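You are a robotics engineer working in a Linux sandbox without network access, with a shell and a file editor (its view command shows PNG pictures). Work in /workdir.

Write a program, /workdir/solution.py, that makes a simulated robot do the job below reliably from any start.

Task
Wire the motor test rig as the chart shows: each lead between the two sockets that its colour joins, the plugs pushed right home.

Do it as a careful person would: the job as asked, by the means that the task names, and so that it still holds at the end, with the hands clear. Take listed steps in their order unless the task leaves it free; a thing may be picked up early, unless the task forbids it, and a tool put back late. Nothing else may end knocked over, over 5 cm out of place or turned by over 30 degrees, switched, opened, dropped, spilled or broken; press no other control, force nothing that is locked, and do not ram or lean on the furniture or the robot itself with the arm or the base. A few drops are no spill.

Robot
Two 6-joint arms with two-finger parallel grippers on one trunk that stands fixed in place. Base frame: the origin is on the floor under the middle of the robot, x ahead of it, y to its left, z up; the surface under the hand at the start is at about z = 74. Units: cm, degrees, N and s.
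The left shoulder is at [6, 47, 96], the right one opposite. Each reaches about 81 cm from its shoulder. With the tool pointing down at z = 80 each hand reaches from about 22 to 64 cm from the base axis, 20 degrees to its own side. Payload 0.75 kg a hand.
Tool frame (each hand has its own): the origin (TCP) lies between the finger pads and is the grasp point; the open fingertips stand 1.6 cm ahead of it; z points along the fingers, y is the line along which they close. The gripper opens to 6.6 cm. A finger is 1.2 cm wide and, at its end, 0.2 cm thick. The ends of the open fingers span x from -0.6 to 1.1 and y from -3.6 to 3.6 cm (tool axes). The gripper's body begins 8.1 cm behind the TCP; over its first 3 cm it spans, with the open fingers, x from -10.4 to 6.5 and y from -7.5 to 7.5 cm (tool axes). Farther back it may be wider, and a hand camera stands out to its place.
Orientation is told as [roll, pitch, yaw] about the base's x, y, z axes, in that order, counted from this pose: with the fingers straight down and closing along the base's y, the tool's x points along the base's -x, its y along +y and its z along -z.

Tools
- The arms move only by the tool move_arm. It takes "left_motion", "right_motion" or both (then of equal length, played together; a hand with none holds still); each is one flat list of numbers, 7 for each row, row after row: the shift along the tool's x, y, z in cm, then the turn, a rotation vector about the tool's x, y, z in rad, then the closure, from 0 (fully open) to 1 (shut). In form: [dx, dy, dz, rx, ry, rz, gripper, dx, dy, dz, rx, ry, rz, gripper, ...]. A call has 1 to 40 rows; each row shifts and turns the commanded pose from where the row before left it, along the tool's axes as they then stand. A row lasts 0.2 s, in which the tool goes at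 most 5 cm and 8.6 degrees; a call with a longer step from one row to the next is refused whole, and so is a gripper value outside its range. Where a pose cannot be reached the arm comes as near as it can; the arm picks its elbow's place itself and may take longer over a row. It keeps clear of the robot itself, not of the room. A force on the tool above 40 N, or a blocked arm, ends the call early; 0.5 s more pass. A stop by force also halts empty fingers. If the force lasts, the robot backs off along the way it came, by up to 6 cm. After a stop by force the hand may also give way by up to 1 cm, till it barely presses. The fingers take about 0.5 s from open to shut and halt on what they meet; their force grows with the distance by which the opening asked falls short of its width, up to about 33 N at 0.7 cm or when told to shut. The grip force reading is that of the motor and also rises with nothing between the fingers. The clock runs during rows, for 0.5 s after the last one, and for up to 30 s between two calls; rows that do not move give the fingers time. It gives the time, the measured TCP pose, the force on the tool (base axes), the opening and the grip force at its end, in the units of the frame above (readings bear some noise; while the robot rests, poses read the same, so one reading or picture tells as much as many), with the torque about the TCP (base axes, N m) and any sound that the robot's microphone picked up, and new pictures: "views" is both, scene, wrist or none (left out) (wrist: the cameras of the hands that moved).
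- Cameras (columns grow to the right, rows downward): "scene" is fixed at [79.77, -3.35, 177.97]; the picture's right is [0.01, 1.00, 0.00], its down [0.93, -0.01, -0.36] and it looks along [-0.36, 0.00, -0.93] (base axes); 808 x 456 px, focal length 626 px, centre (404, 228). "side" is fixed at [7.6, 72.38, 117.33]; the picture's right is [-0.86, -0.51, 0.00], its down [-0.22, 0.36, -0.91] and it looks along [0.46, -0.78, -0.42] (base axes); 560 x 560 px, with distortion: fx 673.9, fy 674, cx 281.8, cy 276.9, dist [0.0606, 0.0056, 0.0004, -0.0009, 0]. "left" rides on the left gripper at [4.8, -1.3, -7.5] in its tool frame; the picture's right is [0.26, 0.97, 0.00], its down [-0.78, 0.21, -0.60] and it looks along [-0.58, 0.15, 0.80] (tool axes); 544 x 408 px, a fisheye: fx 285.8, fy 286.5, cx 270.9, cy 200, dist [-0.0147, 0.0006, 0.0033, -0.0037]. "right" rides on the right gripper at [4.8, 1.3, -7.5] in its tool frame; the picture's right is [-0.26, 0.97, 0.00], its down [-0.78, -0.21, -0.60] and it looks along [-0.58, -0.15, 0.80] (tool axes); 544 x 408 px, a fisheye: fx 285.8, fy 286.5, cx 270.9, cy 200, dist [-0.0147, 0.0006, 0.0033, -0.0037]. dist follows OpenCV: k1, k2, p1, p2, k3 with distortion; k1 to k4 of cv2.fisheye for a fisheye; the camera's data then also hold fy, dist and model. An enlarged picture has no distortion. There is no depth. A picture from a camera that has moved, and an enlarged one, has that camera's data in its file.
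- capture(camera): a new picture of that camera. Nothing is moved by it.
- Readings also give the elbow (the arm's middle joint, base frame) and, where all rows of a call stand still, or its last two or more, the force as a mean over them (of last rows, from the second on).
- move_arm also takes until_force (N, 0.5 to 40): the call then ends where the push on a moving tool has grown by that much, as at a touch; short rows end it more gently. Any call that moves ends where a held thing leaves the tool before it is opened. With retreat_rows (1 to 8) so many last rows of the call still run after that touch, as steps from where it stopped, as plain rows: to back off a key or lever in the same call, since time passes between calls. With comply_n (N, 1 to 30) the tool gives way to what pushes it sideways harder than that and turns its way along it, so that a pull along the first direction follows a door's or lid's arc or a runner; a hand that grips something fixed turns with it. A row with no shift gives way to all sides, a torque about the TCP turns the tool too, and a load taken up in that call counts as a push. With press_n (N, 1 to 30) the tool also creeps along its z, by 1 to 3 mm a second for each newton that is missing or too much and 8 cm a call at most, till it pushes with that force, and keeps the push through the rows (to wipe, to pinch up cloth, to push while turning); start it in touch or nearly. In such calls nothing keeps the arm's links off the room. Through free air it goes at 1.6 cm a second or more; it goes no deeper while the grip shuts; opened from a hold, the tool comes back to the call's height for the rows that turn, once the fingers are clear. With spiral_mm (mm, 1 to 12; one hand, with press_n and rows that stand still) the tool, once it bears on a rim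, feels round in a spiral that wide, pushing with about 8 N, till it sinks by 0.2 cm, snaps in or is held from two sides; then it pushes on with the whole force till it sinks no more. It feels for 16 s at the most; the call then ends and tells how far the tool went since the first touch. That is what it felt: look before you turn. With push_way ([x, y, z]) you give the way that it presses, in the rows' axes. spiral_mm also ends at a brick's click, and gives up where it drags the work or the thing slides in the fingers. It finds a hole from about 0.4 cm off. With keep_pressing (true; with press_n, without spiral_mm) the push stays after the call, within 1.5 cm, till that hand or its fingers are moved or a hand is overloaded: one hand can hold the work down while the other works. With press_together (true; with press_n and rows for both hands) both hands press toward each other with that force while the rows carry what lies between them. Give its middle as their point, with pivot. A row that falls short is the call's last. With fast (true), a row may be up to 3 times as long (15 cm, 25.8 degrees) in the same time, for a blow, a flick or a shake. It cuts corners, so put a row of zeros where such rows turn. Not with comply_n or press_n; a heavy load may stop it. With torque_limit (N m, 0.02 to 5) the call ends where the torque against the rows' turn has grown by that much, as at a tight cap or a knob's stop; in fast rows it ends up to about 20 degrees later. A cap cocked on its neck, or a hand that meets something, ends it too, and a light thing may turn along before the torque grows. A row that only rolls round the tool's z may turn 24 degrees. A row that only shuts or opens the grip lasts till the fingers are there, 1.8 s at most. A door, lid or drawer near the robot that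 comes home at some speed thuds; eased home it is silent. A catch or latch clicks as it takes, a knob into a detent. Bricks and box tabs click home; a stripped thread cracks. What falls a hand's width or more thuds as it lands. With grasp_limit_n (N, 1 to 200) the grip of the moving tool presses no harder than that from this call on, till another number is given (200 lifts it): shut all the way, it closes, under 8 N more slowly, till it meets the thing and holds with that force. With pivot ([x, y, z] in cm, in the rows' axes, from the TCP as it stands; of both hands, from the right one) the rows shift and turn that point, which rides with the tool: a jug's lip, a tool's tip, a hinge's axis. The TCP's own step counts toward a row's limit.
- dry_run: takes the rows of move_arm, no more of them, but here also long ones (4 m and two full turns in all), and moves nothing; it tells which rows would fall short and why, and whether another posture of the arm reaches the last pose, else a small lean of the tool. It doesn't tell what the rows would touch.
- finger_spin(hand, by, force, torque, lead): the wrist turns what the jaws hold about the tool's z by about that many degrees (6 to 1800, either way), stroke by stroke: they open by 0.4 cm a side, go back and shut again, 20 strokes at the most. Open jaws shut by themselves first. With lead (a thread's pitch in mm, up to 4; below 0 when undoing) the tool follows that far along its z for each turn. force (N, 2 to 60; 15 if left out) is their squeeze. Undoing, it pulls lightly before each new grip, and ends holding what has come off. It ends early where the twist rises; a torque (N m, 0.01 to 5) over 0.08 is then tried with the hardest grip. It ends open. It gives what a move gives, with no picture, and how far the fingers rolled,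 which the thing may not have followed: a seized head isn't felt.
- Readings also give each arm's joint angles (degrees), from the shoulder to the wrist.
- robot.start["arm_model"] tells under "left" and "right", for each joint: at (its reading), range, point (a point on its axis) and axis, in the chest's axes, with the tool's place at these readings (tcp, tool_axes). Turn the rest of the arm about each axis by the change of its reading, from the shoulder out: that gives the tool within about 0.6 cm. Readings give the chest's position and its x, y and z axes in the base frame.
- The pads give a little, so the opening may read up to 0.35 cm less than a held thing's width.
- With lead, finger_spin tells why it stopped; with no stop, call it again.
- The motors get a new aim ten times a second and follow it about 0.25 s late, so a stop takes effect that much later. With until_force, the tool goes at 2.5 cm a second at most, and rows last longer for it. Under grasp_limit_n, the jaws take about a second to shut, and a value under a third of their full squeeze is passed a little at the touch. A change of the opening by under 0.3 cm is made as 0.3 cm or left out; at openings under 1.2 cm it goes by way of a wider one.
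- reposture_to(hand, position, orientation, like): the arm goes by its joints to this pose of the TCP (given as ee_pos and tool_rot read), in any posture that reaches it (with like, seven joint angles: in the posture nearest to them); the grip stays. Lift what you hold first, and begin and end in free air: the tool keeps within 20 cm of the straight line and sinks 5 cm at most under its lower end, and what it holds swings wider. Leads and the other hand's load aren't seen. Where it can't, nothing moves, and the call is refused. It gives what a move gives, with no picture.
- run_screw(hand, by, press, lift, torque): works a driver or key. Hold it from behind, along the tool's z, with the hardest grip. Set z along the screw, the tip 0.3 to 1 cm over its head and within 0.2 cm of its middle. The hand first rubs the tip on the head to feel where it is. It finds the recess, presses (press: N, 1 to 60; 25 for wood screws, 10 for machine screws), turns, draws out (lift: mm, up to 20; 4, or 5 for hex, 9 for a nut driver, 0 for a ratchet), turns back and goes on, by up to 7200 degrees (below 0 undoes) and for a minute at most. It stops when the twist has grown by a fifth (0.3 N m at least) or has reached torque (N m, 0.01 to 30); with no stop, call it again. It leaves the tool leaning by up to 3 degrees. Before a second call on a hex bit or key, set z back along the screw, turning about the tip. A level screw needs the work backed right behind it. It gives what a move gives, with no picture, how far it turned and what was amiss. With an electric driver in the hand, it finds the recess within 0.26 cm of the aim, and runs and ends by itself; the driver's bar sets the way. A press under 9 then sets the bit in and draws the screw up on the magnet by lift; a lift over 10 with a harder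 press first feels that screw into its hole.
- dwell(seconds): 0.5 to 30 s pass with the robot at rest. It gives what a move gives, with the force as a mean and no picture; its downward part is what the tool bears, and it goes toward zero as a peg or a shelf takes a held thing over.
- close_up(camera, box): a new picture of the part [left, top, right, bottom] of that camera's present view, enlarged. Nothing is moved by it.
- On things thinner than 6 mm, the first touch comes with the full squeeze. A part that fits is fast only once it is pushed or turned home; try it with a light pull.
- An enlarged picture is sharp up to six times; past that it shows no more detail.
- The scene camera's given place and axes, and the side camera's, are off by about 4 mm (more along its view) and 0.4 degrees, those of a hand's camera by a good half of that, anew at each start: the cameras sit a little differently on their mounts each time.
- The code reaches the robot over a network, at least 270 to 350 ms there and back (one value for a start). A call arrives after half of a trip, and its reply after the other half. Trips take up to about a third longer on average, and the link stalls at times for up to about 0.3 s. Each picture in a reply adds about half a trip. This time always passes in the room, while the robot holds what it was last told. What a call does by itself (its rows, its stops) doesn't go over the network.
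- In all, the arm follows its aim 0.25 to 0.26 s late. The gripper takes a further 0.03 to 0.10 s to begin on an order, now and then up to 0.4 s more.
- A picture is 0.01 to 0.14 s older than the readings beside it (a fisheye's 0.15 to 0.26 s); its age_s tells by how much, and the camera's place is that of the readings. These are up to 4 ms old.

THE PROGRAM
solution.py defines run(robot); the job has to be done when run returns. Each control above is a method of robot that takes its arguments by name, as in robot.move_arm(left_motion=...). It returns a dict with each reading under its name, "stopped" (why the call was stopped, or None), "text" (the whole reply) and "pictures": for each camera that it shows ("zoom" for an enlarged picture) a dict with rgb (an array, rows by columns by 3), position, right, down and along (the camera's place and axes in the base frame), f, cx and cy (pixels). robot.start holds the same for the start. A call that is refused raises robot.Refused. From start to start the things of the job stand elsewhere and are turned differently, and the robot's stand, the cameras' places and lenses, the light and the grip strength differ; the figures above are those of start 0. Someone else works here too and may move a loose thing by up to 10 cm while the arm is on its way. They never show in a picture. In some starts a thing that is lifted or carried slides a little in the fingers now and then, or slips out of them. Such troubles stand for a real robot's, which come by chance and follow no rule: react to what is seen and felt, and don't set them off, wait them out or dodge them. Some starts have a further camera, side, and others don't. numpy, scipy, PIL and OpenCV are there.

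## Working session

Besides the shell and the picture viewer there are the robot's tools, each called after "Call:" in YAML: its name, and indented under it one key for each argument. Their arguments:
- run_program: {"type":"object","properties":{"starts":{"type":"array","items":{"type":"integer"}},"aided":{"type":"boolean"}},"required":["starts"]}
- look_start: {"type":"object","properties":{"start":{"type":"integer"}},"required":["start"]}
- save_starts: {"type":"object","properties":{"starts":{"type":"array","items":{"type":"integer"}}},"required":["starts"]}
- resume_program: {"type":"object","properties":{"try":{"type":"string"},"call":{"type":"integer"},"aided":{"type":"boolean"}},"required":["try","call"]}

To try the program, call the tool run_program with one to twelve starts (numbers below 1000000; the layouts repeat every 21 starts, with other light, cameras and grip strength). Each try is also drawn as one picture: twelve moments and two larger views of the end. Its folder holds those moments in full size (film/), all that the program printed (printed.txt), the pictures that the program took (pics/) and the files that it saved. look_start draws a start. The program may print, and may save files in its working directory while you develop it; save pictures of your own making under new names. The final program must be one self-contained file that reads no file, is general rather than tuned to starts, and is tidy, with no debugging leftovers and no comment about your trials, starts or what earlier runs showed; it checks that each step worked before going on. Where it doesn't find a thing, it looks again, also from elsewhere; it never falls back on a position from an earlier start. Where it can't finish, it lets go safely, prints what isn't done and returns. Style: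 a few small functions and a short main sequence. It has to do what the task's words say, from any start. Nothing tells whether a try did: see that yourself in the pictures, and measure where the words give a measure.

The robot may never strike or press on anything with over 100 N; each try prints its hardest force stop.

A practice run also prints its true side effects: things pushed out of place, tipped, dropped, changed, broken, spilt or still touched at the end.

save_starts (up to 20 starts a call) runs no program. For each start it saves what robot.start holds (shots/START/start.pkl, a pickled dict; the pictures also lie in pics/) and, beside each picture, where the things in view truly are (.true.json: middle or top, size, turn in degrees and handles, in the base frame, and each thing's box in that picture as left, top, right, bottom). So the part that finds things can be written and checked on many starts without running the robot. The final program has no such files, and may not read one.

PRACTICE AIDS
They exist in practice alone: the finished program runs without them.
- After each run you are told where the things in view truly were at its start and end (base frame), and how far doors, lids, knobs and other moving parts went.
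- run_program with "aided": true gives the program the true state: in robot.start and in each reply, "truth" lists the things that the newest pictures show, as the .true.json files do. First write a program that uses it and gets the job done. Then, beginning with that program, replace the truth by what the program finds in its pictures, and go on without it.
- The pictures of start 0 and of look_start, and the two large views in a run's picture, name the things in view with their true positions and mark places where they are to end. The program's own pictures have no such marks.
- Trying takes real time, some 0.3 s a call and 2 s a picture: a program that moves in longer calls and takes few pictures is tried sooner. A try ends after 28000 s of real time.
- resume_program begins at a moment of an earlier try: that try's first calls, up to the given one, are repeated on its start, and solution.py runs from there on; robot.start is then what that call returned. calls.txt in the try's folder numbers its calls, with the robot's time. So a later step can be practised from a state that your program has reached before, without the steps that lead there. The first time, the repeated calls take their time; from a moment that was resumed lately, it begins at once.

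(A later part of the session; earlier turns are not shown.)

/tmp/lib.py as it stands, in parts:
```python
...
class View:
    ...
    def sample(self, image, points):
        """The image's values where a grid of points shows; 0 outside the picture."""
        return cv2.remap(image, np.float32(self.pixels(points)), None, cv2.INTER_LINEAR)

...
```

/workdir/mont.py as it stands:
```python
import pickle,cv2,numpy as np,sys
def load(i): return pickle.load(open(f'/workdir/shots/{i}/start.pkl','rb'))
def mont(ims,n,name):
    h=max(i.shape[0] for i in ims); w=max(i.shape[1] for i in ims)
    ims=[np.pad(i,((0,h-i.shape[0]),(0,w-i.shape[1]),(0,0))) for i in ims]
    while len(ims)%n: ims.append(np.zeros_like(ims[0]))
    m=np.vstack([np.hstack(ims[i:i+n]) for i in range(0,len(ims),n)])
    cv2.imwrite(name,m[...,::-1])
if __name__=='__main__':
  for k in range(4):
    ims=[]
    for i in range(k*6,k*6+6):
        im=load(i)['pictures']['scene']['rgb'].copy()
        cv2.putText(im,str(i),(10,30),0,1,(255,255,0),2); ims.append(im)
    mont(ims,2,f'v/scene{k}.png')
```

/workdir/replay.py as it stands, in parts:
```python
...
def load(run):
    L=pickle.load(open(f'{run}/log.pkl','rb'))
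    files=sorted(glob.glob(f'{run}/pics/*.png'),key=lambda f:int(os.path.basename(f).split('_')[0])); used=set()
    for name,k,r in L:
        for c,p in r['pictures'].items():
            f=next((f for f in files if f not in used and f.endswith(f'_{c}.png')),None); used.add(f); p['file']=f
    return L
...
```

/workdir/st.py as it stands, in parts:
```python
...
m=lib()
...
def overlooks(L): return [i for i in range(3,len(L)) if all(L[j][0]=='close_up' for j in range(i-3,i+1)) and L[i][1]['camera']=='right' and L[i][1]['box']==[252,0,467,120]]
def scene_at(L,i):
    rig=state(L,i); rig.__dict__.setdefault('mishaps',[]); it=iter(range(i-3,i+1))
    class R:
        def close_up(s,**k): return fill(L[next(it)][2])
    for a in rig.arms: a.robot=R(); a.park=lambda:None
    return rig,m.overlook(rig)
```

```bash
cd /workdir && cat src/f_job.py
```

```text
# ---------------------------------------------------------------- finding plugs

# How far a plug may be from where it is expected: reaches for search_plug, and spreads for fit_plug.
ANYHOW, CLOSE = np.array([3.5, 3.5, 2, 180, 45]), np.array([1.5, 1.5, .01, 35, .1])
LOOSE, LYING = np.array([15, 8, 15, .3, .3, .3]), np.array([15, 2, 10, .1, .4, .4])
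IN_HAND = np.array([2, 5, 1.5, .25, .1, .6])


def overlook(rig):
    """Parks both hands and maps the table with their cameras."""
    views = []
    for arm in rig.arms:
        arm.park()
    for arm in rig.arms:
        views += [arm.look(box) for box in HALVES]
        x, y = grid(1, (28, 60, -45, 45))
        table = np.dstack([x, y, 0 * x + TABLE])
        arm.table_colour = np.median(np.vstack([
            view.sample(view.rgb, table)[view.sample(np.float32(~hidden(view, .3) & ~rig.covers(view)[0]), table) > .99]
            for view in views[-2:]]), 0)
    return Map(rig, views, (21, 68, rig.T[1, 3] - 45, rig.T[1, 3] + 55))


def read_chart(rig):
    for across, arm in itertools.product((0, -9, 9), rig.arms):
        wiring = wiring_in(arm.look_at(apply(rig.T, (24, across, 7)), -20 * arm.sign, 62, 38, (100, 0, 444, 240)), rig)
        arm.park()
        if wiring:
            return wiring
    raise Setback("the chart couldn't be read")


def call_up(rig, arm):
    """Clears the way for an arm."""
    for other in rig.arms:
        if other is not arm:
            other.park()


def inspect(rig, colour, point):
    """The pose of a loose plug near a point, from three pictures; its cord may have raised it."""
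    point, views = np.r_[point[:2], rig.ground(point) + 1.5], []
    over = max((pose(leaning(heading, lean), (*point[:2], HIGH + 1)) @ pose(p=(back, 0, 0))
                for heading in (-45, 0, 45) for lean in (0, 15, 30) for back in (3, 7)),
               key=lambda T: min(max(arm.ease(T) for arm in rig.arms), 12))
    arm = max(rig.arms, key=lambda arm: arm.ease(over) + 5 * (arm.tool[2, 3] < HIGH))
    call_up(rig, arm)
    arm.open_to(6.6)
    for shift in ((2, 5, 0), (2, -5, 0), (-5, 0, 0)):
        arm.travel(over @ pose(p=shift), 2)
        views.append(arm.zoom_on(point, 12))
    score, plug = search_plug(views, colour, plug_at(point, 0, 30), ANYHOW)
    fits = [(*fit_plug(view, colour, plug, LOOSE), view) for view in views]
    dbg("inspect", score, np.array([f[0] for f in fits]), apply(plug, GRIPPED), bearings(plug[:3, 2]), _truth(apply(plug, GRIPPED) - 2 * UP))
    fits = [fit for fit in fits if fit[0] > .35]
    if score > .6 and len(fits) > 1:
        _, poses, views = zip(*fits)
        point, axis = triangulate(views, poses)
        heading, pitch = bearings(axis)
        dbg("  crossed", point, heading, pitch)
        return plug_at(point, heading, pitch * (pitch > 8 or point[2] > TABLE + .8))
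    return plug if score > .85 else None


def loose_plug(rig, scene, colour, name):
    """The pose of a plug that isn't home yet; of two, the handier one."""
    found = scene.plugs(colour)
    dbg("plugs", colour, *[f"{s:.2f}{_pl(T)}" for s, T in found[:3]])
    found = [T for score, T in found if score > found[0][0] - .15] if colour not in rig.plugged.values() else []
    guesses = [next_move(rig, scene, colour, name, found[:2])[1]] if found else []
    for guess in guesses + [T for _, T in scene.plugs(colour)]:
        plug = inspect(rig, colour, apply(guess, GRIPPED))
        if plug is not None and all(norm((plug[:3, 3] - rig.socket(socket))) > 1.2 for socket in rig.plugged):
            return plug
    raise Setback("no plug is in sight")


def find_near(arm, colour, plug):
    """The pose of a plug that is expected just ahead of the open fingers."""
    view = arm.look(NEAR)
    score, T = search_plug([view], colour, plug, CLOSE)
    share, T = fit_plug(view, colour, T, LYING)
    dbg("near", score, share, T[:3, 3], (inv(plug) @ T)[:3, 3], np.degrees(rotvec(inv(plug) @ T)))
    if share < .35 and score < .8:
        raise Setback("the plug isn't where it seemed to be")
    return plug_at(apply(T, GRIPPED), bearings(T[:3, 2])[0], bearings(plug[:3, 2])[1])


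def find_held(arm, colour, held):
    """The pose of the plug in the hand."""
    share, T = fit_plug(arm.look(HELD), colour, arm.tool @ held, IN_HAND)
    change = inv(arm.tool @ hold()) @ T
    dbg("held", share, arm.width, change[:3, 3], np.degrees(rotvec(change)), _truth(T[:3, 3] - 2 * UP))
    if share < .55 or arm.width < .85:
        raise Setback("the plug slipped")
    return inv(arm.tool) @ T


# ---------------------------------------------------------------- handling plugs

def pick(rig, arm, colour, plug, held, deeper):
    """Closes the fingers on a plug; with their tips down on the ground, if that is at most so much deeper."""
    call_up(rig, arm)
    rig.tried.append(plug @ inv(held))
    arm.open_to(AJAR + .8)
    arm.travel(backed(plug @ inv(held), 4))
    arm.settle(shifted(plug @ inv(held), 1.5 * UP), .3, PINCH)
    plug = find_near(arm, colour, plug)
    tool = plug @ inv(held)
    tips = apply(tool, np.vstack(jaws(AJAR, [FINGERTIP])))
    arm.open_to(AJAR)
    arm.settle(shifted(tool, .5 * UP), .2, PINCH)
    if min(tips[:, 2] - rig.ground(tips)) < deeper:
        arm.press_down()
    else:
        arm.settle(backed(tool, -.25), .2, PINCH)
    arm.open_to(0, 4)
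    arm.relax()
    dbg("grip", arm.width, (inv(plug) @ arm.tool @ held)[:3, 3], _truth(plug[:3, 3] - 2 * UP))


def set_down(rig, arm, held, spot):
    """Lowers the held plug onto a spot; gives the pose in which it lies."""
    rig.tried.append(spot @ inv(held))
    arm.travel(shifted(spot @ inv(held), 3 * UP))
    arm.settle(shifted(spot @ inv(held), UP), .5, PINCH)
    arm.press_down()
    arm.relax()
    plug = arm.tool @ held
    return plug_at((*apply(plug, GRIPPED)[:2], spot[2, 3]), bearings(plug[:3, 2])[0])


def turn_grip(arm, plug):
    """Turns the hand about a plug that has been set down, into the default hold, with the lightest of grips."""
    arm.squeeze(3)
    arm.head_for(shifted(plug @ inv(hold()), .3 * UP))
    arm.press_down()
    dbg("turned", arm.width, (inv(plug) @ arm.tool @ hold())[:3, 3], np.degrees(rotvec(inv(plug) @ arm.tool @ hold())), _truth(plug[:3, 3] - 2 * UP))
    arm.regrip()
    dbg("regrip", arm.width, _truth(plug[:3, 3] - 2 * UP))
    arm.relax()


def let_go(arm):
    arm.open_to(AJAR + .3, 2)
    arm.go(arm.line(backed(arm.aim, 5), 1))


def give_up(rig, scene, colour):
    """Frees the hands after a setback; a plug that one of them carries is set down on the table."""
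    for arm in rig.arms:
        try:
            point = apply(arm.tool, PINCH)
            if arm.grip == 1 and arm.width > .8 and point[2] > rig.ground(point) + 3:
                spot = best_spot(rig, spots(rig, scene, colour, arm.tool @ hold()), arm, [hold()], lambda _: 1)[0]
                if spot is not None:
                    set_down(rig, arm, hold(), spot)
        except Setback:
            pass
        if arm.grip == 1:
            arm.relax()
            arm.open_to(AJAR + .3, 2)
            arm.play(arm.line(backed(arm.aim, 5), 1))


def hover(arm, held, home, point, within):
    """Brings the held plug, upright as at home, to just over a point; pressed down, it will stray outward to it."""
    inward = unit((arm.shoulder - point) * (1, 1, 0))
    tool = pose(home[:3, :3], point + .12 * inward) @ pose(p=-TIP) @ inv(held)
    arm.head_for(shifted(tool, 1.5 * UP), 1)
    arm.settle(shifted(tool, .3 * UP), within, apply(held, TIP))


def push(arm, held, mouth, forces):
    """Pushes ever harder on a plug whose pin is in its socket, till it snaps in or the fingers slide down it."""
    arm.snaps = 0
    for step, force in enumerate(forces):
        if arm.snaps or (mouth - apply(arm.tool @ held, TIP))[2] > 1.7:
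            break
        arm.bear(rot("Z", 135 * step) @ (5 * (step > 2), 0, force))
        dbg("  bear", force, apply(arm.tool @ held, TIP) - mouth, arm.force, arm.snaps > 0, _truth(mouth))
    arm.relax()
    return arm.snaps > 0


def push_home(arm, home, mouth):
    """Takes a plug that stands in its socket, anew for each push: let go, it rights itself; tilted, it would jam."""
    for attempt in range(4):
        arm.open_to(AJAR, 3)
        arm.settle(pose(home[:3, :3], mouth + .45 * UP) @ inv(hold()), .15, PINCH)
        arm.open_to(0, 4)
        dbg("regrasp", 0, arm.width, apply(arm.tool @ hold(), TIP) - mouth, _truth(mouth))
        if not .9 < arm.width < 1.3:
            raise Setback("the plug fell out")
        if push(arm, hold(), mouth, (14, 21, 26, 29) + (31, 33) * (attempt > 0)):
            return
        mouth = np.r_[apply(arm.tool, PINCH)[:2], mouth[2]]
    raise Setback("the plug didn't snap in")


def seat(rig, arm, colour, name):
    """Pushes the held plug home in a socket. Set down beside it first, the tip shows how far off it is."""
    arm.nudge(5 * UP)
    held = find_held(arm, colour, hold())
    home = best_grasp(rig, [arm], seats(rig, name), [held])[2]
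    rig.tried.append(home @ inv(held))
    aside = max((.7 * rot("Z", angle)[:, 0] for angle in range(0, 360, 60)),
                key=lambda shift: merit(rig, arm, shifted(home, shift + UP) @ inv(held)))
    arm.travel(shifted(home @ inv(held), 8 * UP), 2)
    for attempt in range(3):
        held = find_held(arm, colour, held)
        dbg("seat", name, merit(rig, arm, home @ inv(held)), np.degrees(np.arctan2(-home[1, 0], -home[0, 0])))
        hover(arm, held, home, home[:3, 3] + aside, .25)
        arm.press_down()
        held = find_held(arm, colour, held)
        shown, way = way_to_socket(rig, arm.view, name, arm.tool @ held)
        tip = apply(arm.tool @ held, TIP)
        mouth = tip + way if shown > .3 else np.r_[home[:2, 3], tip[2]]
        dbg("way", shown, home[:3, :3].T @ way, home[:3, :3].T @ (mouth - rig.socket(name)), _truth(mouth))
        arm.relax()
        arm.nudge(2 * UP)
        hover(arm, held, home, mouth, .1)
        arm.press_down(6, spiral_mm=3 if shown > .3 else 6)
        dbg("spiral", apply(arm.tool @ held, TIP) - mouth, arm.force, _truth(mouth))
        if (mouth - apply(arm.tool @ held, TIP))[2] > .4:
            if not push(arm, held, mouth, (14, 20)):
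                push_home(arm, home, np.r_[apply(arm.tool @ held, (0, 0, 1))[:2], mouth[2]])
            return
        arm.relax()
        arm.nudge(3 * UP)
    raise Setback("the pin didn't find the socket")


def fetch(rig, scene, colour, name):
    """Gets a plug into the default hold, by way of spots on the table where need be; gives the arm that has it."""
    plug = loose_plug(rig, scene, colour, name)
    for _ in range(3):
        arm, plug, held, spot, plugs_in = next_move(rig, scene, colour, name, [plug])
        dbg("MOVE", name, arm.side, _pl(plug), Rotation.from_matrix(held[:3, :3].T).as_euler("ZXY", True).round(), round(merit(rig, arm, plug @ inv(held)), 2), _pl(spot), plugs_in)
        pick(rig, arm, colour, plug, held, .5 if plugs_in else 1.5)
        if not (.9 if plugs_in else .1) < arm.width < 1.3:
            raise Setback("the fingers didn't close on the plug alone")
        if spot is not None:
            plug = set_down(rig, arm, held, spot)
            if plugs_in:
                turn_grip(arm, plug)
        if plugs_in:
            return arm
        let_go(arm)
        rig.tried, plug = [], inspect(rig, colour, apply(plug, GRIPPED))
        if plug is None:
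            break
    raise Setback("the plug didn't stay where it was put")


def plug_in(rig, scene, colour, name):
    if scene.stands(colour, rig.socket(name)) > .8:
        _, arm, home, held = best_grasp(rig, rig.arms, seats(rig, name), [hold()])
        dbg("STANDING", name)
        rig.tried.append(home @ inv(held))
        arm.open_to(AJAR + .8)
        arm.travel(backed(shifted(home, UP) @ inv(held), 4))
        arm.settle(backed(shifted(home, UP) @ inv(held), 2), .3, PINCH)
        push_home(arm, home, rig.socket(name))
    else:
        arm = fetch(rig, scene, colour, name)
        seat(rig, arm, colour, name)
    rig.plugged[name] = colour
    dbg("DONE", name, _truth(rig.socket(name)))
    let_go(arm)


def wire(rig, order):
    """Fills the sockets in turn; one that resists is put off. Gives those that are left."""
    setbacks = dict.fromkeys(order, 0)
    while True:
        scene = overlook(rig)
        rig.plugged = {name: colour for name, colour in rig.plugged.items() if scene.stands(colour, rig.socket(name)) > .45}
        left = [name for name in order if name not in rig.plugged]
        name = min(left, key=lambda name: setbacks[name] // 3, default=None)
        if not name or setbacks[name] >= 6:
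            return left
        try:
            rig.tried = []
            plug_in(rig, scene, order[name], name)
        except Setback as setback:
            dbg("SETBACK", setback)
            setbacks[name] += 1
            rig.mishaps += rig.tried[-1:]
            give_up(rig, scene, order[name])


def run(robot):
    arms = [Arm(robot, side) for side in ("left", "right")]
    rig = survey(robot, arms)
    overlook(rig)
    dbg(read_chart(rig))
    print("left:", wire(rig, {name: colour for colour, name in _ORDER}))
```

```bash
cd /workdir && ls; ls tries 2>/dev/null | tail -30; for f in sm.py seg.sh trk.py hist.py wayp.py pics.py st.py resume.py t_nm.py; do echo "=== $f"; cat $f; done
```

```text
build.sh
cal.pkl
cal2.pkl
chk.py
col.py
devlib.py
devwrap.py
e8.py
face.png
fr.py
fric.py
geo.py
held.pkl
hist.py
ins.py
jseq.py
kin.py
lands.py
last.sh
look.pkl
m.py
mk_held.py
mont.py
nt.sh
nthere.py
old
pics
pics.py
play.py
replay.py
resume.py
runs
seg.sh
shots
sm.py
snaps.py
solution.py
sounds.py
src
st.py
start0
stats.py
stiff.py
stiff2.py
t_fit.py
t_h2.py
t_h3.py
t_held.py
t_map.py
t_merit.py
t_next.py
t_nm.py
t_plan.py
t_rank.py
t_seat.py
t_sock.py
t_spots.py
t_stand.py
t_tmp.py
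t_touch.py
trk.py
v
vis.py
wayp.py
=== sm.py
import sys,re
short={"the plug lies awkwardly":'awk',"the plug isn't where":'notthere',"the fingers didn't":'nogrip',"the plug slipped":'slip',"the plug didn't snap":'nosnap',"no hand":'nohand',"the arm fell":'short',"no plug":'noplug',"the plug didn't stay":'gone',"the pin didn":"nohole","the plug fell":'fell'}
for run in sys.argv[1:]:
    print(run); line=''; 
    for l in open(f'runs/{run}/notes.txt'):
        w=l.replace('[',' ').replace(']',' ').split()
        if len(w)<2: continue
        k=w[1]
        if k=='MOVE': line+=f"{w[0]}{w[4][0].upper()}"+('d' if w[-2]=='None' else 't' if w[-1]=='True' else 'l')
        elif k=='landed': line+='.' if w[2]=='False' else ('v' if float(w[5])>.2 else 'x')
        elif k=='way': line+='?' if float(w[2])<.3 else '.'
        elif k=='spiral': line+='v' if float(w[4])<-.5 else 'x'
        elif k=='STOP': line+='#'
        elif k=='bear': line+='-' if 'True' not in l else '!'
        elif k=='wig': line+='' if line[-1]=='W' else 'W'
        elif k=='regrasp': line+='RS'[int(w[2])]
        elif k=='STANDING': line+=' '+w[0]+'stand'
        elif k=='inspect': line+=' i'
        elif k=='SETBACK':
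            t=l.split('SETBACK ')[1].strip(); line+=f"<{w[0]} "+next((v for a,v in short.items() if t.startswith(a)),re.sub(r'stopped in row \d+ \(\w+ hand\): ','',t)[:22])+'>'
        elif k in('DONE','GAVE'): print('  ',w[0],'ok ' if k=='DONE' else 'NO ',' '.join(w[2:4] if k=='DONE' else w[3:5]).ljust(11),line); line=''
        elif k=='Traceback' or 'Error' in l: print(l[:150].strip())
    if line: print('  ...',line)
=== seg.sh
# seg.sh RUN fromcall tocall [grep -v pattern]
awk -v a=$2 -v b=$3 '{n=substr($1,2)+0} /^\[/ && n>=a && n<=b' runs/$1/notes.txt | cut -c1-150 | grep -v -E "${4:-zzzz}"
=== trk.py
from st import *
L=load('runs/'+sys.argv[1]); col=sys.argv[2]
for i in range(int(sys.argv[3]),int(sys.argv[4])+1):
    n,k,r=L[i]
    if n!='move_arm': print(i,n); continue
    side='left' if 'left_motion' in k else 'right'
    rig=state(L,i); arm=rig.arms[side=='right']
    t=truth(L,i,col)
    print(i,m.apply(arm.tool,m.PINCH),'w%.2f'%arm.width,np.round(arm.force),'P' if 'press_n' in k else ' ',*[f"{x['centre']}/{x.get('yaw',x.get('turn'))}/{x['tilt']}" for x in t])
=== hist.py
# z history of plugs standing in sockets
from st import *
import glob
for run in sys.argv[1:]:
    L=load('runs/'+run); H={}
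    for i,(n,k,r) in enumerate(L):
        for t in r.get('truth',[]):
            if t['name'].endswith('plug') and t['tilt']<8 and t['centre'][2]<80.2 and min(abs(t['centre'][0]-44.6),abs(t['centre'][0]-54))<.25:
                key=(t['name'][:-5],round(t['centre'][0]/9)); h=H.setdefault(key+(round((t['centre'][1]+.2)/2.5),),[])
                if not h or h[-1][1]!=t['centre'][2]: h.append((i,t['centre'][2]))
    for k,h in H.items():
        if max(z for _,z in h[-1:])>79.35 or any(z>79.35 for _,z in h[next((j for j,x in enumerate(h) if x[1]<79.35),99):]): print(run,k[:2],' '.join(f'{i}:{z-70:.1f}' for i,z in h[-9:]))
=== wayp.py
from st import *
ims=[]
for spec in sys.argv[2:]:
    run,c=spec.split(':'); L=load('runs/'+run); k=max(j for j in range(int(c)+1) if L[j][0]=='close_up')
    im=cv2.resize(cv2.imread(L[k][2]['pictures']['zoom']['file'])[...,::-1],(400,400),interpolation=cv2.INTER_AREA); cv2.putText(im,f'{run[9:]}:{k}',(3,15),0,.5,(255,0,255),2); ims.append(im)
mont(ims,int(sys.argv[1]),'v/m.png')
=== pics.py
import sys,os,cv2
from replay import load
from mont import mont
run=sys.argv[1]; L=load('runs/'+run); n=int(sys.argv[2]); ims=[]; sc=float(os.environ.get('S',1))
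for a in sys.argv[3:]:
    lo,_,hi=a.partition('-')
    for i in range(int(lo),int(hi or lo)+1):
        if i<len(L) and L[i][2]['pictures']:
            im=cv2.imread(list(L[i][2]['pictures'].values())[0]['file'])[...,::-1].copy(); im=cv2.resize(im,None,fx=sc,fy=sc,interpolation=cv2.INTER_AREA)
            cv2.putText(im,str(i),(5,15),0,.5,(255,0,255),1); ims.append(im)
mont(ims,n,'v/m.png')
=== st.py
from replay import *
from mont import mont
m=lib()
class Dummy: start={}
def state(L,i):
    r,A=pickle.loads(L[i][2]['_state']); arms=[m.Arm.__new__(m.Arm) for a in A]
    j=max(k for k in range(i+1) if 'left_ee_pos' in L[k][2])
    for arm,a in zip(arms,A): arm.__dict__.update(a); arm.take_in(L[j][2])
    rig=m.Rig(r['T'],arms); rig.__dict__.update(r); return rig
def view(L,i):
    rig=state(L,i); arm=rig.arms[L[i][1]['camera']=='right']
    class R:
        def close_up(s,**k): return fill(L[i][2])
    arm.robot=R(); return rig,arm,arm.look((0,0,1,1))
def draw(v,Ts,col=((255,255,255),(0,255,255))):
    im=v.rgb.copy()
    for T,c in zip(Ts,col):
        p,n=m.outline(v,T,[m.BODY,m.PIN,m.TAIL])
        for q in v.pixels(m.apply(T,p)): cv2.circle(im,tuple(np.int32(q*8)),4,c,-1,shift=3)
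    return im
def truth(L,i,col): return [t for t in L[i][2].get('truth',[]) if t['name']==col+' plug']
def overlooks(L): return [i for i in range(3,len(L)) if all(L[j][0]=='close_up' for j in range(i-3,i+1)) and L[i][1]['camera']=='right' and L[i][1]['box']==[252,0,467,120]]
def scene_at(L,i):
    rig=state(L,i); rig.__dict__.setdefault('mishaps',[]); it=iter(range(i-3,i+1))
    class R:
        def close_up(s,**k): return fill(L[next(it)][2])
    for a in rig.arms: a.robot=R(); a.park=lambda:None
    return rig,m.overlook(rig)
=== resume.py
# usage: resume.py RUN CALL 'python statements using rig, arms'
import sys,os
from replay import *
run,call,code=sys.argv[1],int(sys.argv[2]),sys.argv[3]
L=pickle.load(open(f'runs/{run}/log.pkl','rb'))
open('/tmp/res.py','w').write(f"\n\ndef run(robot):\n    rig = _restore(robot, {L[call][2]['_state']!r})\n    arms = rig.arms\n"+''.join('    '+l+'\n' for l in code.split('\n')))
os.system('sh build.sh /tmp/res.py')
=== t_nm.py
from st import *
import time,re
for spec in sys.argv[1:]:
    run,i,col,name=spec.split(':'); L=load('runs/'+run); i=max(j for j in overlooks(L) if j<=int(i)); rig,scene=scene_at(L,i)
    P=scene.plugs(col)[0][1]; t=time.time()
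    try:
        arm,plug,held,spot,pi=m.next_move(rig,scene,col,name,[P]); print(spec,arm.side,plug[:3,3],spot is not None and (spot[:3,3],m.bearings(spot[:3,2])),pi,round(time.time()-t,1))
    except m.Setback as e: print(spec,e,round(time.time()-t,1))
```

```bash
cd /workdir && ls runs | tail -14; python3 hist.py $(ls runs | grep ^027); python3 sm.py $(ls runs | grep ^027) | head -130
```

```text
025_start9
026_start11
026_start3
026_start9
027_start0
027_start1
027_start11
027_start2
027_start3
027_start4
027_start5
027_start6
027_start7
027_start9
027_start0 ('black', 6) 541:9.7 551:9.5 552:9.3 557:9.4 558:9.5
027_start3 ('green', 6) 201:9.8 203:9.6 204:9.4 205:9.5 212:9.4 217:9.5
027_start3 ('blue', 6) 328:9.8 330:9.3 508:9.4
027_start9 ('green', 6) 262:9.6 263:9.4 265:9.5 292:9.4 295:9.5 301:9.4 305:9.5 972:9.6 977:9.5
027_start9 ('black', 6) 551:9.8 553:9.7 565:9.3 638:9.4
027_start9 ('black', 6) 953:10.0 954:9.9 961:9.8 963:9.7 964:9.4 965:9.5 974:9.4 980:9.5
027_start0
   85 ok  SWITCH OUT   i41Ld.v--R-!
   171 ok  METER A      i98Ll i120Rt.v--R-!
   238 ok  METER COM    i184Rt.v--R---!
   304 ok  SPEED LOW    i251Lt.v--R-!
   361 ok  MOTOR +      i317Rt.v-!
   419 ok  SPEED WIPER  i374Rt.v--R-!
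   474 ok  MOTOR -      i432Rt.v-!
   556 ok  SUPPLY -     i487Rl i509Rd.v--R--!
   612 ok  SUPPLY +     i569Ld.v--R--!
   675 ok  SWITCH IN    i625Lt.v--R--!
027_start1
   79 ok  SWITCH OUT   i41Ld.v--R-!
   170 ok  METER A      i92Ll i116Rt.v--R--!
   224 ok  METER COM    i183Lt.v-!
   290 ok  SPEED LOW    i237Lt.v--R-!
   350 ok  MOTOR +      i303Rt.v--R-!
   421 ok  SPEED WIPER  i363Rt.v--R-!
   472 ok  MOTOR -      i434Rd.v--R-!
   552 ok  SUPPLY -     i485Rl i508Lt.v-!
   605 ok  SUPPLY +     i565Ld.v--R--!
   671 ok  SWITCH IN    i618Lt.v--R-!
027_start11
   115 ok  SWITCH OUT   i41Ll i63Lt.v--R--!
   198 ok  METER A      i128Ll i155Rd.v--R-!
   244 ok  METER COM    i211Ld.v--
   305 ok  SPEED LOW    i257Lt.v--R-!
   359 ok  MOTOR +      i318Rt.v-!
   445 ok  MOTOR -      i<372 nohand> i<383 nohand> i<394 nohand> i405Rt.v--
   784 ok  SUPPLY +     i458Rl i481Ll i503Ll i<524 gone> i535Ll i557Ll i578Ll i<600 gone> i611Rl i634Rl i657Rl i<683 gone> i694Ll i716Ll i737Lt.v--R--!
   843 ok  SWITCH IN    i797Lt.v-!
  ...  i<856 nohand> i<867 nohand> i878Rl<882 notthere> i893Rl i917Rl i942Ll i<963 gone> i974Ll i995Rl i1023Rl i<1047 gone> i1058Rl i1082Ll i1105Rl i<1128 gone>
027_start2
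   97 ok  SWITCH OUT   i41Lt.v--R--!
   187 ok  METER A      i110Ll i135Rt.v--R-!
   274 ok  METER COM    i200Ll i227Rt.v--R-!
   329 ok  SPEED LOW    i287Lt.v-!
   397 ok  MOTOR +      i342Rt.v--R--!
   443 ok  SPEED WIPER  i410Rd.v-!
   509 ok  MOTOR -      i456Rt.v--R--!
   720 ok  SUPPLY +     i522Rt<555 slip> i i i i i i i i<615 noplug> i i i i i i i i<672 noplug> i683Ld.v-!
   1043 ok  SWITCH IN    i733Lt.v--R<778 fell> 786standR<794 fell> 802standR<810 fell> i i i i i i i i<870 noplug> i i i i i i i i<925 noplug> i i i i i i i i<982 noplug> i993Lt.v--R-!
027_start3
   71 ok  SWITCH OUT   i41Ld.v-!
   151 ok  METER A      i84Ll i108Rd.v--R-!
   216 ok  METER COM    i164Lt.v--R---!
   280 ok  SPEED LOW    i229Lt.v--R-!
   331 ok  MOTOR +      i293Rt.v-!
   398 ok  SPEED WIPER  i344Rt.v--R--!
   451 ok  MOTOR -      i411Rd.v--R-!
   608 ok  SUPPLY -     i464Rl#<477 the arm was blocked; t> i491Lt#<506 the arm was blocked (h> i520Rl i543Rl i566Lt.v-!
   663 ok  SUPPLY +     i621Lt.v-!
   725 ok  SWITCH IN    i676Lt.v--R-!
027_start4
   83 ok  SWITCH OUT   i41Lt.v-!
   161 ok  METER A      i96Ll i119Rt.v--
   240 ok  METER COM    i174Ll i199Rt.v-!
   326 ok  SPEED LOW    i253Lt.v--R----R-!
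   389 ok  MOTOR +      i339Rd.v--R--!
   454 ok  SPEED WIPER  i402Rt.v--R--!
   535 ok  MOTOR -      i467Rl i489Rt?v-!
   604 ok  SUPPLY -     i548Rl i571Rd?v-!
   651 ok  SUPPLY +     i617Ld.v-!
   710 ok  SWITCH IN    i664Rd.v--R-!
027_start5
   80 ok  SWITCH OUT   i41Lt.v-!
   164 ok  METER A      i93Ll i119Rt.v--R-!
   224 ok  METER COM    i177Lt.v--R-!
   291 ok  SPEED LOW    i237Lt.v--R-!
   348 ok  MOTOR +      i304Rd.v--R--!
   410 ok  SPEED WIPER  i361Rt.v--R--!
   454 ok  MOTOR -      i423Rd.v-!
   534 ok  SUPPLY -     i467Rl i489Lt.v-!
   827 ok  SWITCH IN    i547Ld.v--R----R------R------R------<629 nosnap> 637standR----R------R------R------<695 nosnap> 703standR----R------R------R------<761 nosnap> i775Lt.v--R-!
  ...  834standR----R------R------R------<883 nosnap> 891standR----R------R------R------<953 nosnap> 961standR----R------R------R------<1014 nosnap>
027_start6
   111 ok  SWITCH OUT   i41Ll i62Lt.v--R-!
   198 ok  METER A      i124Ll i148Rt.v--R-!
   258 ok  METER COM    i211Lt.v--R-!
   321 ok  SPEED LOW    i271Lt.v--R--!
   371 ok  MOTOR +      i334Rt.v-!
   546 ok  SPEED WIPER  i384Rd.x--R<427 fell> i441Rt?x--R<498 fell> i512Rd.v-!
   590 ok  MOTOR -      i559Rd.v--
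   666 ok  SUPPLY -     i603Rl i627Lt.v-!
   710 ok  SUPPLY +     i679Ld.v-!
   757 ok  SWITCH IN    i723Ld.v-!
027_start7
   96 ok  SWITCH OUT   i41Lt.v--R-!
   384 ok  METER COM    i109Ll i132Rt.v--R----R---#-R<202 fell> 210standR----R------R------R------<262 nosnap> 270standR----R------R------R------<326 nosnap> i340Lt.v-!
   526 ok  MOTOR +      i397Ll<407 nogrip> i421Ll<437 nogrip> i451Ll<467 nogrip> i482Rd.v--R-!
   650 ok  SPEED WIPER  i539Rt<549 nogrip> i563Rt<572 nogrip> i586Rl i608Rt.v-!
   709 ok  MOTOR -      i663Rd.v--R-!
   789 ok  SUPPLY -     i722Rl i744Lt.v-!
   843 ok  SUPPLY +     i802Ld.v--R-!
   911 ok  SWITCH IN    i856Lt.v--R--!
   1212 ok  SPEED LOW    918standR----R------R------R------<980 nosnap> 988standR----R------R------R------<1053 nosnap> 1061standR----R------R----R----<1117 nosnap> i1131Ll i1154Lt.v--R--!
027_start9
   79 ok  SWITCH OUT   i41Lt.v-!
   163 ok  METER A      i92Ll i115Rt.v--R-!
   304 ok  METER COM    i176Ll i198Rt.v--R----R----R<273 fell> 281standR----R---!
   387 ok  SPEED LOW    i317Ll i337Rt.v--R--!
   449 ok  MOTOR +      i400Rt.v--R-!
   566 ok  MOTOR -      i<462 nohand> i<473 nohand> i<484 nohand> i495Rd#<509 the held thing left th> i523Rd.v--R-!
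   774 ok  SUPPLY +     i579Rt<607 slip> i626Rl#<638 the arm was blocked; t> i656Rl i678Rl i703Rl i<724 gone> i735Lt.v--
   839 ok  SWITCH IN    i787Lt.v--R-!
   979 ok  SUPPLY -     i<852 nohand> i<863 nohand> i<874 nohand> i885Rd<899 slip> i917Rt?v--R----R---!
```

```bash
cd /workdir && sh seg.sh 027_start0 535 558 settle; sh seg.sh 027_start3 190 217 settle; sh seg.sh 027_start9 228 270 settle;  sh seg.sh 027_start9 940 980 settle; python3 wayp.py 4 027_start0:536 027_start3:194 027_start9:228 027_start9:947 027_start3:325 027_start9:548 027_start0:85 027_start0:238
```

```text
[541] spiral [-0.   -0.08 -1.16] [-3.3 -2.  -0.6] T[53.9, -2.2, 79.7]/2
[542]   bear 14 [-0.01 -0.1  -1.12] [ 0.1  0.7 12. ] False T[53.9, -2.2, 79.7]/2
[543]   bear 20 [-0.01 -0.11 -1.17] [ 3.8  2.6 18.7] False T[53.9, -2.2, 79.7]/2
[549] regrasp 0 1.04 [ 0.   -0.02 -1.23] T[54.0, -2.2, 79.7]/1
[550]   bear 14 [-0.04 -0.05 -1.22] [-0.7  0.  14.2] False T[54.0, -2.2, 79.7]/1
[551]   bear 21 [-0.07 -0.11 -1.38] [11.5  7.1 16.9] False T[54.0, -2.2, 79.5]/2
[552]   bear 26 [-0.05 -0.11 -1.69] [-2.5 -2.7 21.9] True T[54.0, -2.2, 79.3]/1
[556] DONE SUPPLY - T[54.0, -2.2, 79.3]/1
[192] held 0.81 1.09 [-0.03  0.03  0.48] [-0.09 -1.34 -1.86] T[53.7, -2.0, 80.8]/1
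[192] way 0.42 [-0.45  0.18  0.  ] [ 0.04  0.07 -0.07] T[53.7, -2.0, 80.8]/1
[201] spiral [ 0.06 -0.15 -1.01] [ 0.4 -0.6 -0.6] T[54.0, -2.5, 79.8]/1
[202]   bear 14 [ 0.06 -0.12 -1.05] [ 0.2 -0.2 10.8] False T[54.0, -2.5, 79.8]/1
[203]   bear 20 [ 0.04 -0.09 -1.17] [ 5.6 -4.8 14.8] False T[54.0, -2.5, 79.6]/1
[210] regrasp 0 1.09 [ 0.01  0.05 -1.18] T[54.0, -2.4, 79.5]/1
[211]   bear 14 [-0.01  0.06 -1.18] [ 2.5 -1.8 13.2] False T[54.0, -2.4, 79.5]/1
[212]   bear 21 [-0.02  0.07 -1.21] [ 2.1 -0.3 18.7] False T[54.0, -2.4, 79.4]/1
[213]   bear 26 [-0.02  0.08 -1.23] [ 6.5 -5.  22.4] False T[54.0, -2.4, 79.4]/1
[214]   bear 29 [-0.01  0.05 -1.25] [-4.6  4.7 28.9] True T[54.0, -2.4, 79.4]/2
[216] DONE METER COM T[54.0, -2.4, 79.4]/1
[233] spiral [ 0.11  0.09 -0.94] [-3.8 -0.8  2.7] T[54.1, -12.3, 79.9]/4
[234]   bear 14 [ 0.08  0.04 -0.92] [0.6 0.6 7.2] False T[54.1, -12.4, 79.9]/4
[235]   bear 20 [ 0.05 -0.   -1.05] [ 3.1  1.6 14.7] False T[54.1, -12.4, 79.8]/3
[248] regrasp 0 1.04 [-0.08 -0.05 -1.33] T[54.0, -12.4, 79.8]/1
[249]   bear 14 [-0.2  -0.04 -1.3 ] [1.5 1.1 5.7] False T[54.0, -12.4, 79.8]/1
[250]   bear 21 [-0.2  -0.07 -1.56] [ 2.6  2.1 13.4] False T[53.9, -12.4, 79.5]/2
[251]   bear 26 [-0.27 -0.11 -1.68] [ 6.9  3.4 17.8] False T[53.9, -12.4, 79.5]/2
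[252]   bear 29 [-0.42 -0.16 -2.05] [ 5.1  2.9 25.3] False T[53.9, -12.4, 79.5]/2
[261] regrasp 0 1.02 [-0.01 -0.08 -1.17] T[54.0, -12.4, 79.5]/1
[262]   bear 14 [ 0.04  0.03 -1.12] [-3.  -2.4  7.6] False T[54.1, -12.4, 79.6]/1
[263]   bear 21 [-0.08 -0.07 -1.32] [-4.3 -2.6 19.4] False T[54.0, -12.4, 79.4]/1
[264]   bear 26 [-0.15 -0.08 -1.42] [ 3.8  2.  21.6] False T[53.9, -12.4, 79.4]/2
[265]   bear 29 [-0.63 -0.35 -2.3 ] [-1.1 -1.2 27.8] False T[54.0, -12.4, 79.5]/1
[940] held 0.8 1.04 [ 0.42  0.05 -0.08] [-0.1  -1.1  -0.56] T[53.8, -7.2, 88.0]/5
[940] seat SUPPLY - -0.7 100.0
[944] held 0.59 1.04 [ 0.59  0.05 -0.16] [-0.39  3.95 -0.43] T[53.1, -6.8, 80.8]/5
[944] way 0.2 [ 0.37 -1.47  0.  ] [ 0.    0.   -0.04] T[53.1, -6.8, 80.8]/5
[952] spiral [ 0.09 -0.32 -0.64] [-0.5 -0.1  1. ] T[53.9, -7.2, 80.3]/2
[953]   bear 14 [ 0.11 -0.31 -0.89] [-4.9  0.   8.4] False T[53.9, -7.2, 80.0]/2
[954]   bear 20 [ 0.1  -0.35 -0.96] [11.6  4.6 17.3] False T[53.9, -7.2, 79.9]/2
[960] regrasp 0 1.03 [-0.01 -0.06 -1.31] T[53.9, -7.2, 79.9]/3
[961]   bear 14 [ 0.01 -0.03 -1.39] [-11.2  -4.4  12. ] False T[53.9, -7.2, 79.8]/1
[962]   bear 21 [-0.07 -0.1  -1.44] [12.2  6.3 17.6] False T[53.9, -7.2, 79.8]/2
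[963]   bear 26 [-0.   -0.1  -1.55] [-8.1 -3.3 25. ] False T[53.9, -7.2, 79.7]/2
[964]   bear 29 [-0.05 -0.12 -1.85] [12.7  7.8 23.2] False T[53.9, -7.2, 79.4]/2
[972] regrasp 0 1.02 [-0.   -0.11 -1.04] T[54.0, -7.2, 79.5]/0
[973]   bear 14 [-0.06 -0.13 -1.04] [6.6 3.9 8.6] False T[54.0, -7.2, 79.5]/1
[974]   bear 21 [-0.01 -0.11 -1.09] [-4.1 -2.5 18.9] False T[54.0, -7.2, 79.4]/1
[975]   bear 26 [-0.05 -0.18 -1.36] [ 0.3  1.1 23.4] False T[54.0, -7.3, 79.4]/2
[976]   bear 29 [-0.09 -0.27 -1.65] [ 3.6  4.7 24.8] True T[54.0, -7.3, 79.4]/2
[979] DONE SUPPLY - T[53.9, -7.3, 79.4]/4
```

View /workdir/v/m.png

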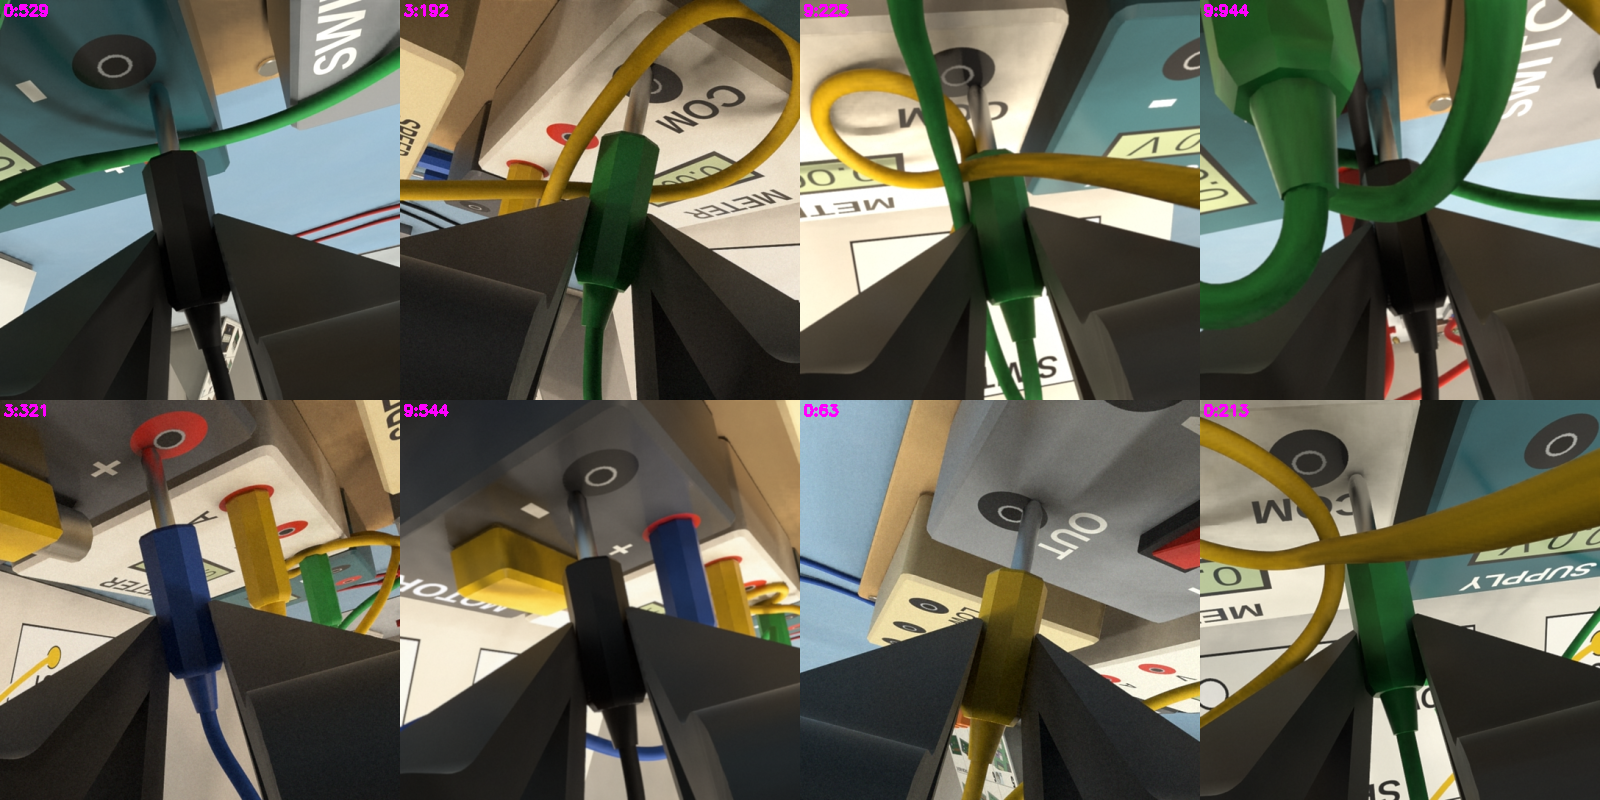

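```bash
cd /workdir && sh seg.sh 027_start3 455 570 "settle|plugs|near|crossed|inspect|bear"; python3 trk.py 027_start3 black 474 479; python3 trk.py 027_start3 black 500 509; cat t_seat.py; ls runs/027_start3 runs/027_start3/film
```

```text
[464] MOVE SUPPLY - right (49.7,-36.0,74.8)@52 [ -0.   0. -95.] 1.53 (34.9,-1.5,74.5)@-45 False
[474] grip 1.05 [-0.55 -0.08  0.05] T[50.9, -34.7, 74.6]/90
[477] STOP stopped in row 5 (right hand): the arm was blocked; the commanded pose is now the measured
[477] SETBACK stopped in row 5 (right hand): the arm was blocked; the commanded pose is now the measured one
[491] MOVE SUPPLY - left (38.8,-5.1,75.1)@-48 [ -0.   0. -80.] 1.13 (32.6,-7.1,74.5)@75 True
[503] grip 1.17 [-0.01  0.12  0.15] T[39.5, -5.4, 75.3]/62
[506] STOP stopped in row 5 (left hand): the arm was blocked (hand on something outside); the command
[506] SETBACK stopped in row 5 (left hand): the arm was blocked (hand on something outside); the commanded pose is now the measured one
[520] MOVE SUPPLY - right (34.7,-2.1,74.5)@23 [-18.   0. -95.] 1.03 (34.9,1.5,74.5)@-45 False
[530] grip 1.09 [ 0.04  0.09 -0.08] T[35.7, -1.4, 74.6]/90
[543] MOVE SUPPLY - right (34.2,-0.2,74.2)@-13 [180.   0.  85.] 0.96 (34.9,1.5,74.5)@-45 False
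[553] grip 1.05 [0.07 0.04 0.1 ] T[35.2, -0.1, 74.7]/85
[566] MOVE SUPPLY - left (35.1,0.3,74.3)@-21 [ -0.   0. -80.] 1.52 (32.6,-7.1,74.5)@75 True
474 [ 50.61 -34.9   74.22] w1.05 [-1. -0.  4.]   [54.0, -17.8, 79.3]/-22.0/1 [50.9, -34.7, 74.6]/113.0/90
475 [38.53 -4.19 77.91] w1.05 [ 5. -2.  4.]   [54.0, -17.8, 79.3]/-22.0/1 [38.3, -3.8, 78.2]/7.0/89
476 [38.5  -4.16 75.92] w1.05 [10. -9. 10.]   [54.0, -17.8, 79.3]/-22.0/1 [38.2, -3.8, 76.3]/13.0/89
477 [39.07 -4.81 75.86] w1.05 [-3. -8.  2.]   [54.0, -17.8, 79.3]/-22.0/0 [38.8, -4.3, 76.2]/-1.0/89
478 [38.99 -4.98 75.82] w1.05 [2. 1. 2.]   [54.0, -17.8, 79.3]/-22.0/0 [38.8, -4.5, 76.1]/-35.0/89
479 [39.05 -5.2  75.67] w1.91 [ 2. -0.  2.]   [54.0, -17.8, 79.3]/-22.0/0 [39.6, -5.4, 75.5]/-132.0/58
500 [39.69 -6.25 75.89] w2.26 [-5.  9.  4.]   [54.0, -17.8, 79.3]/-22.0/0 [40.0, -5.3, 75.4]/-128.0/62
501 [39.73 -6.27 75.85] w1.13 [-6. 11.  4.]   [54.0, -17.8, 79.3]/-22.0/0 [39.6, -5.6, 75.4]/-128.0/60
502 [39.61 -6.09 75.78] w1.17 [-5.  8.  5.]   [54.0, -17.8, 79.3]/-22.0/0 [39.5, -5.4, 75.4]/-130.0/61
503 [39.58 -6.04 75.76] w1.17 [ 2. -3.  4.]   [54.0, -17.8, 79.3]/-22.0/0 [39.5, -5.4, 75.3]/-130.0/62
504 [36.65 -4.86 79.08] w1.25 [ 17. -15.   9.]   [54.0, -17.8, 79.3]/-22.0/0 [36.6, -4.9, 79.0]/-13.0/101
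505 [36.07 -4.86 76.53] w1.29 [ 19. -12.   9.]   [54.0, -17.8, 79.3]/-22.0/0 [36.0, -4.9, 76.5]/-13.0/101
506 [37.09 -4.65 76.96] w1.25 [ 7. -6.  1.]   [54.0, -17.8, 79.3]/-22.0/0 [37.0, -4.7, 76.9]/-12.0/102
507 [37.15 -4.86 77.07] w1.21 [ 3. -1.  2.]   [54.0, -17.8, 79.3]/-22.0/0 [37.1, -4.9, 77.0]/-12.0/102
508 [37.16 -4.99 77.1 ] w2.57 [ 4. -4. -1.]   [54.0, -17.8, 79.3]/-22.0/0 [35.7, -1.4, 74.6]/-66.0/90
509 [36.74 -4.26 80.89] w2.61 [ 11. -14.  -3.]   [54.0, -17.8, 79.3]/-22.0/0 [35.7, -1.4, 74.6]/-66.0/90
from t_plan import *
import t_plan; m=t_plan.m
W=[n for _,n in ORDER]
for s in (9,0,19,3):
    rig,arms,th=setup(s); print(s,rig.T[:2,3],np.degrees(m.rotvec(rig.T))[2].round())
    for n in W:
        out=[]
        for arm in arms:
            rig.plugged={}
            ok=[h for h in range(-110,111,10) if m.merit(rig,arm,m.pose(m.leaning(h,0),rig.socket(n))@m.inv(m.hold()))>.45]
            out.append(f"{arm.side[0]} {ok[0]}..{ok[-1]}" if ok else '-')
        bl=[]
        for o in W:
            if o!=n:
                rig.plugged={o:1}; v=max(m.best_seat(rig,a,n,m.hold())[0] for a in arms)
                if v<.9: bl.append(f'{o}:{v:.1f}')
        print('  ',n,*out,bl)
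runs/027_start3:
calls.txt
film
film.png
log.pkl
notes.txt
pics
printed.txt
solution.py

runs/027_start3/film:
00_0s.png
01_57s.png
02_92s.png
03_153s.png
04_213s.png
05_352s.png
06_489s.png
07_713s.png
08_835s.png
09_1045s.png
10_1220s.png
11_1429s.png
```

```bash
cd /workdir && python3 - <<'E'
from st import *
import glob
ims=[]
for f in ['runs/027_start3/film/09_1045s.png']+sorted(glob.glob('runs/027_start9/film/*'))[8:10]+sorted(glob.glob('runs/027_start11/film/*'))[9:10]:
    im=cv2.imread(f)[...,::-1]; print(f,im.shape); ims.append(im)
mont(ims,2,'v/m.png')
E
```

```text
runs/027_start3/film/09_1045s.png (400, 640, 3)
runs/027_start9/film/08_1014s.png (400, 640, 3)
runs/027_start9/film/09_1301s.png (400, 640, 3)
runs/027_start11/film/09_1519s.png (400, 640, 3)
```

View /workdir/v/m.png

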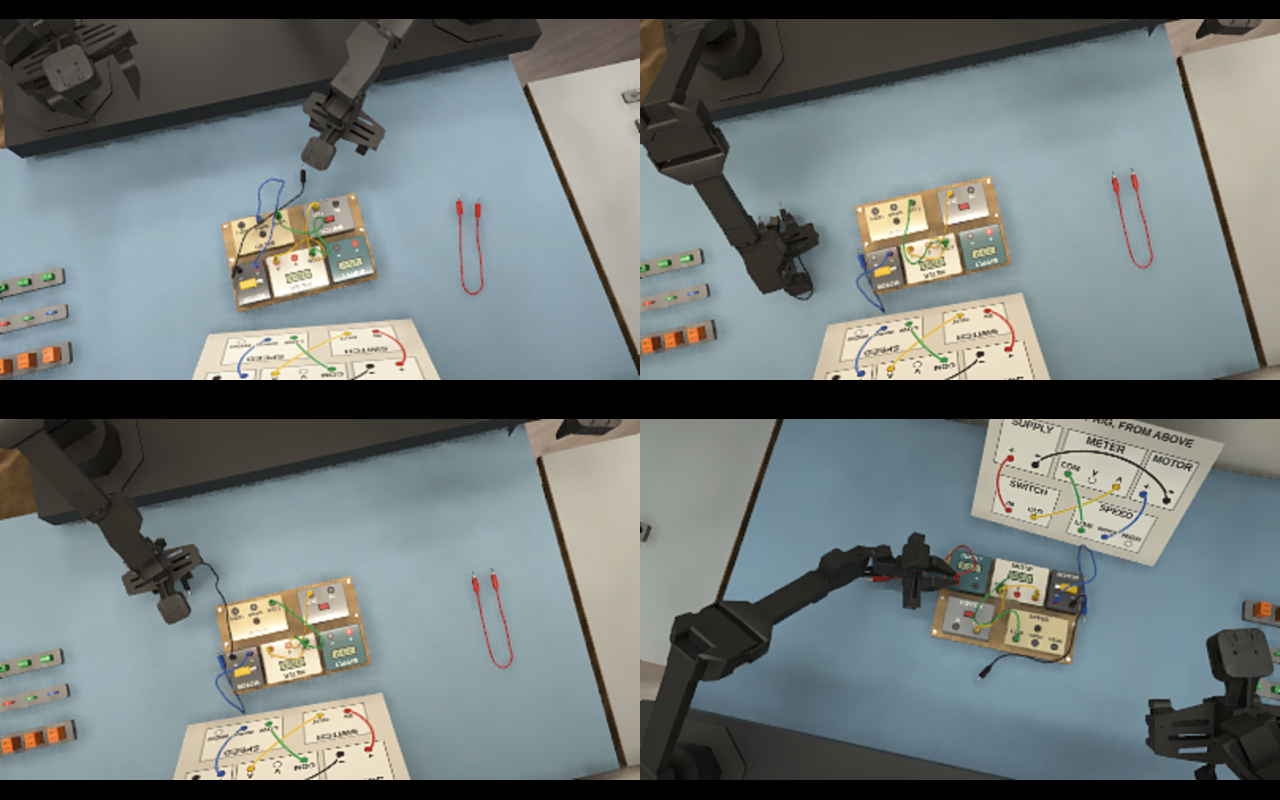

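```bash
cd /workdir && python3 - <<'E'
from st import *
L=load('runs/027_start3'); ov=overlooks(L); print(ov)
i=min(j for j in ov if j>478)
ims=[cv2.imread(L[j][2]['pictures']['zoom']['file'])[...,::-1] for j in (i-2,i-1)]
rig,scene=scene_at(L,ov[0])
top=np.choose(scene.source[...,None],[v.sample(v.rgb,scene.points) for v in scene.views])
print(top.shape,scene.points[0,0],[x.shape for x in ims])
ims.append(top)
mont(ims,2,'v/m.png')
E
```

```text
[28, 35, 78, 158, 223, 287, 338, 405, 458, 485, 514, 615, 670, 732]
(376, 800, 3) [ 21.   -50.59  74.55] [(544, 544, 3), (544, 544, 3)]
```

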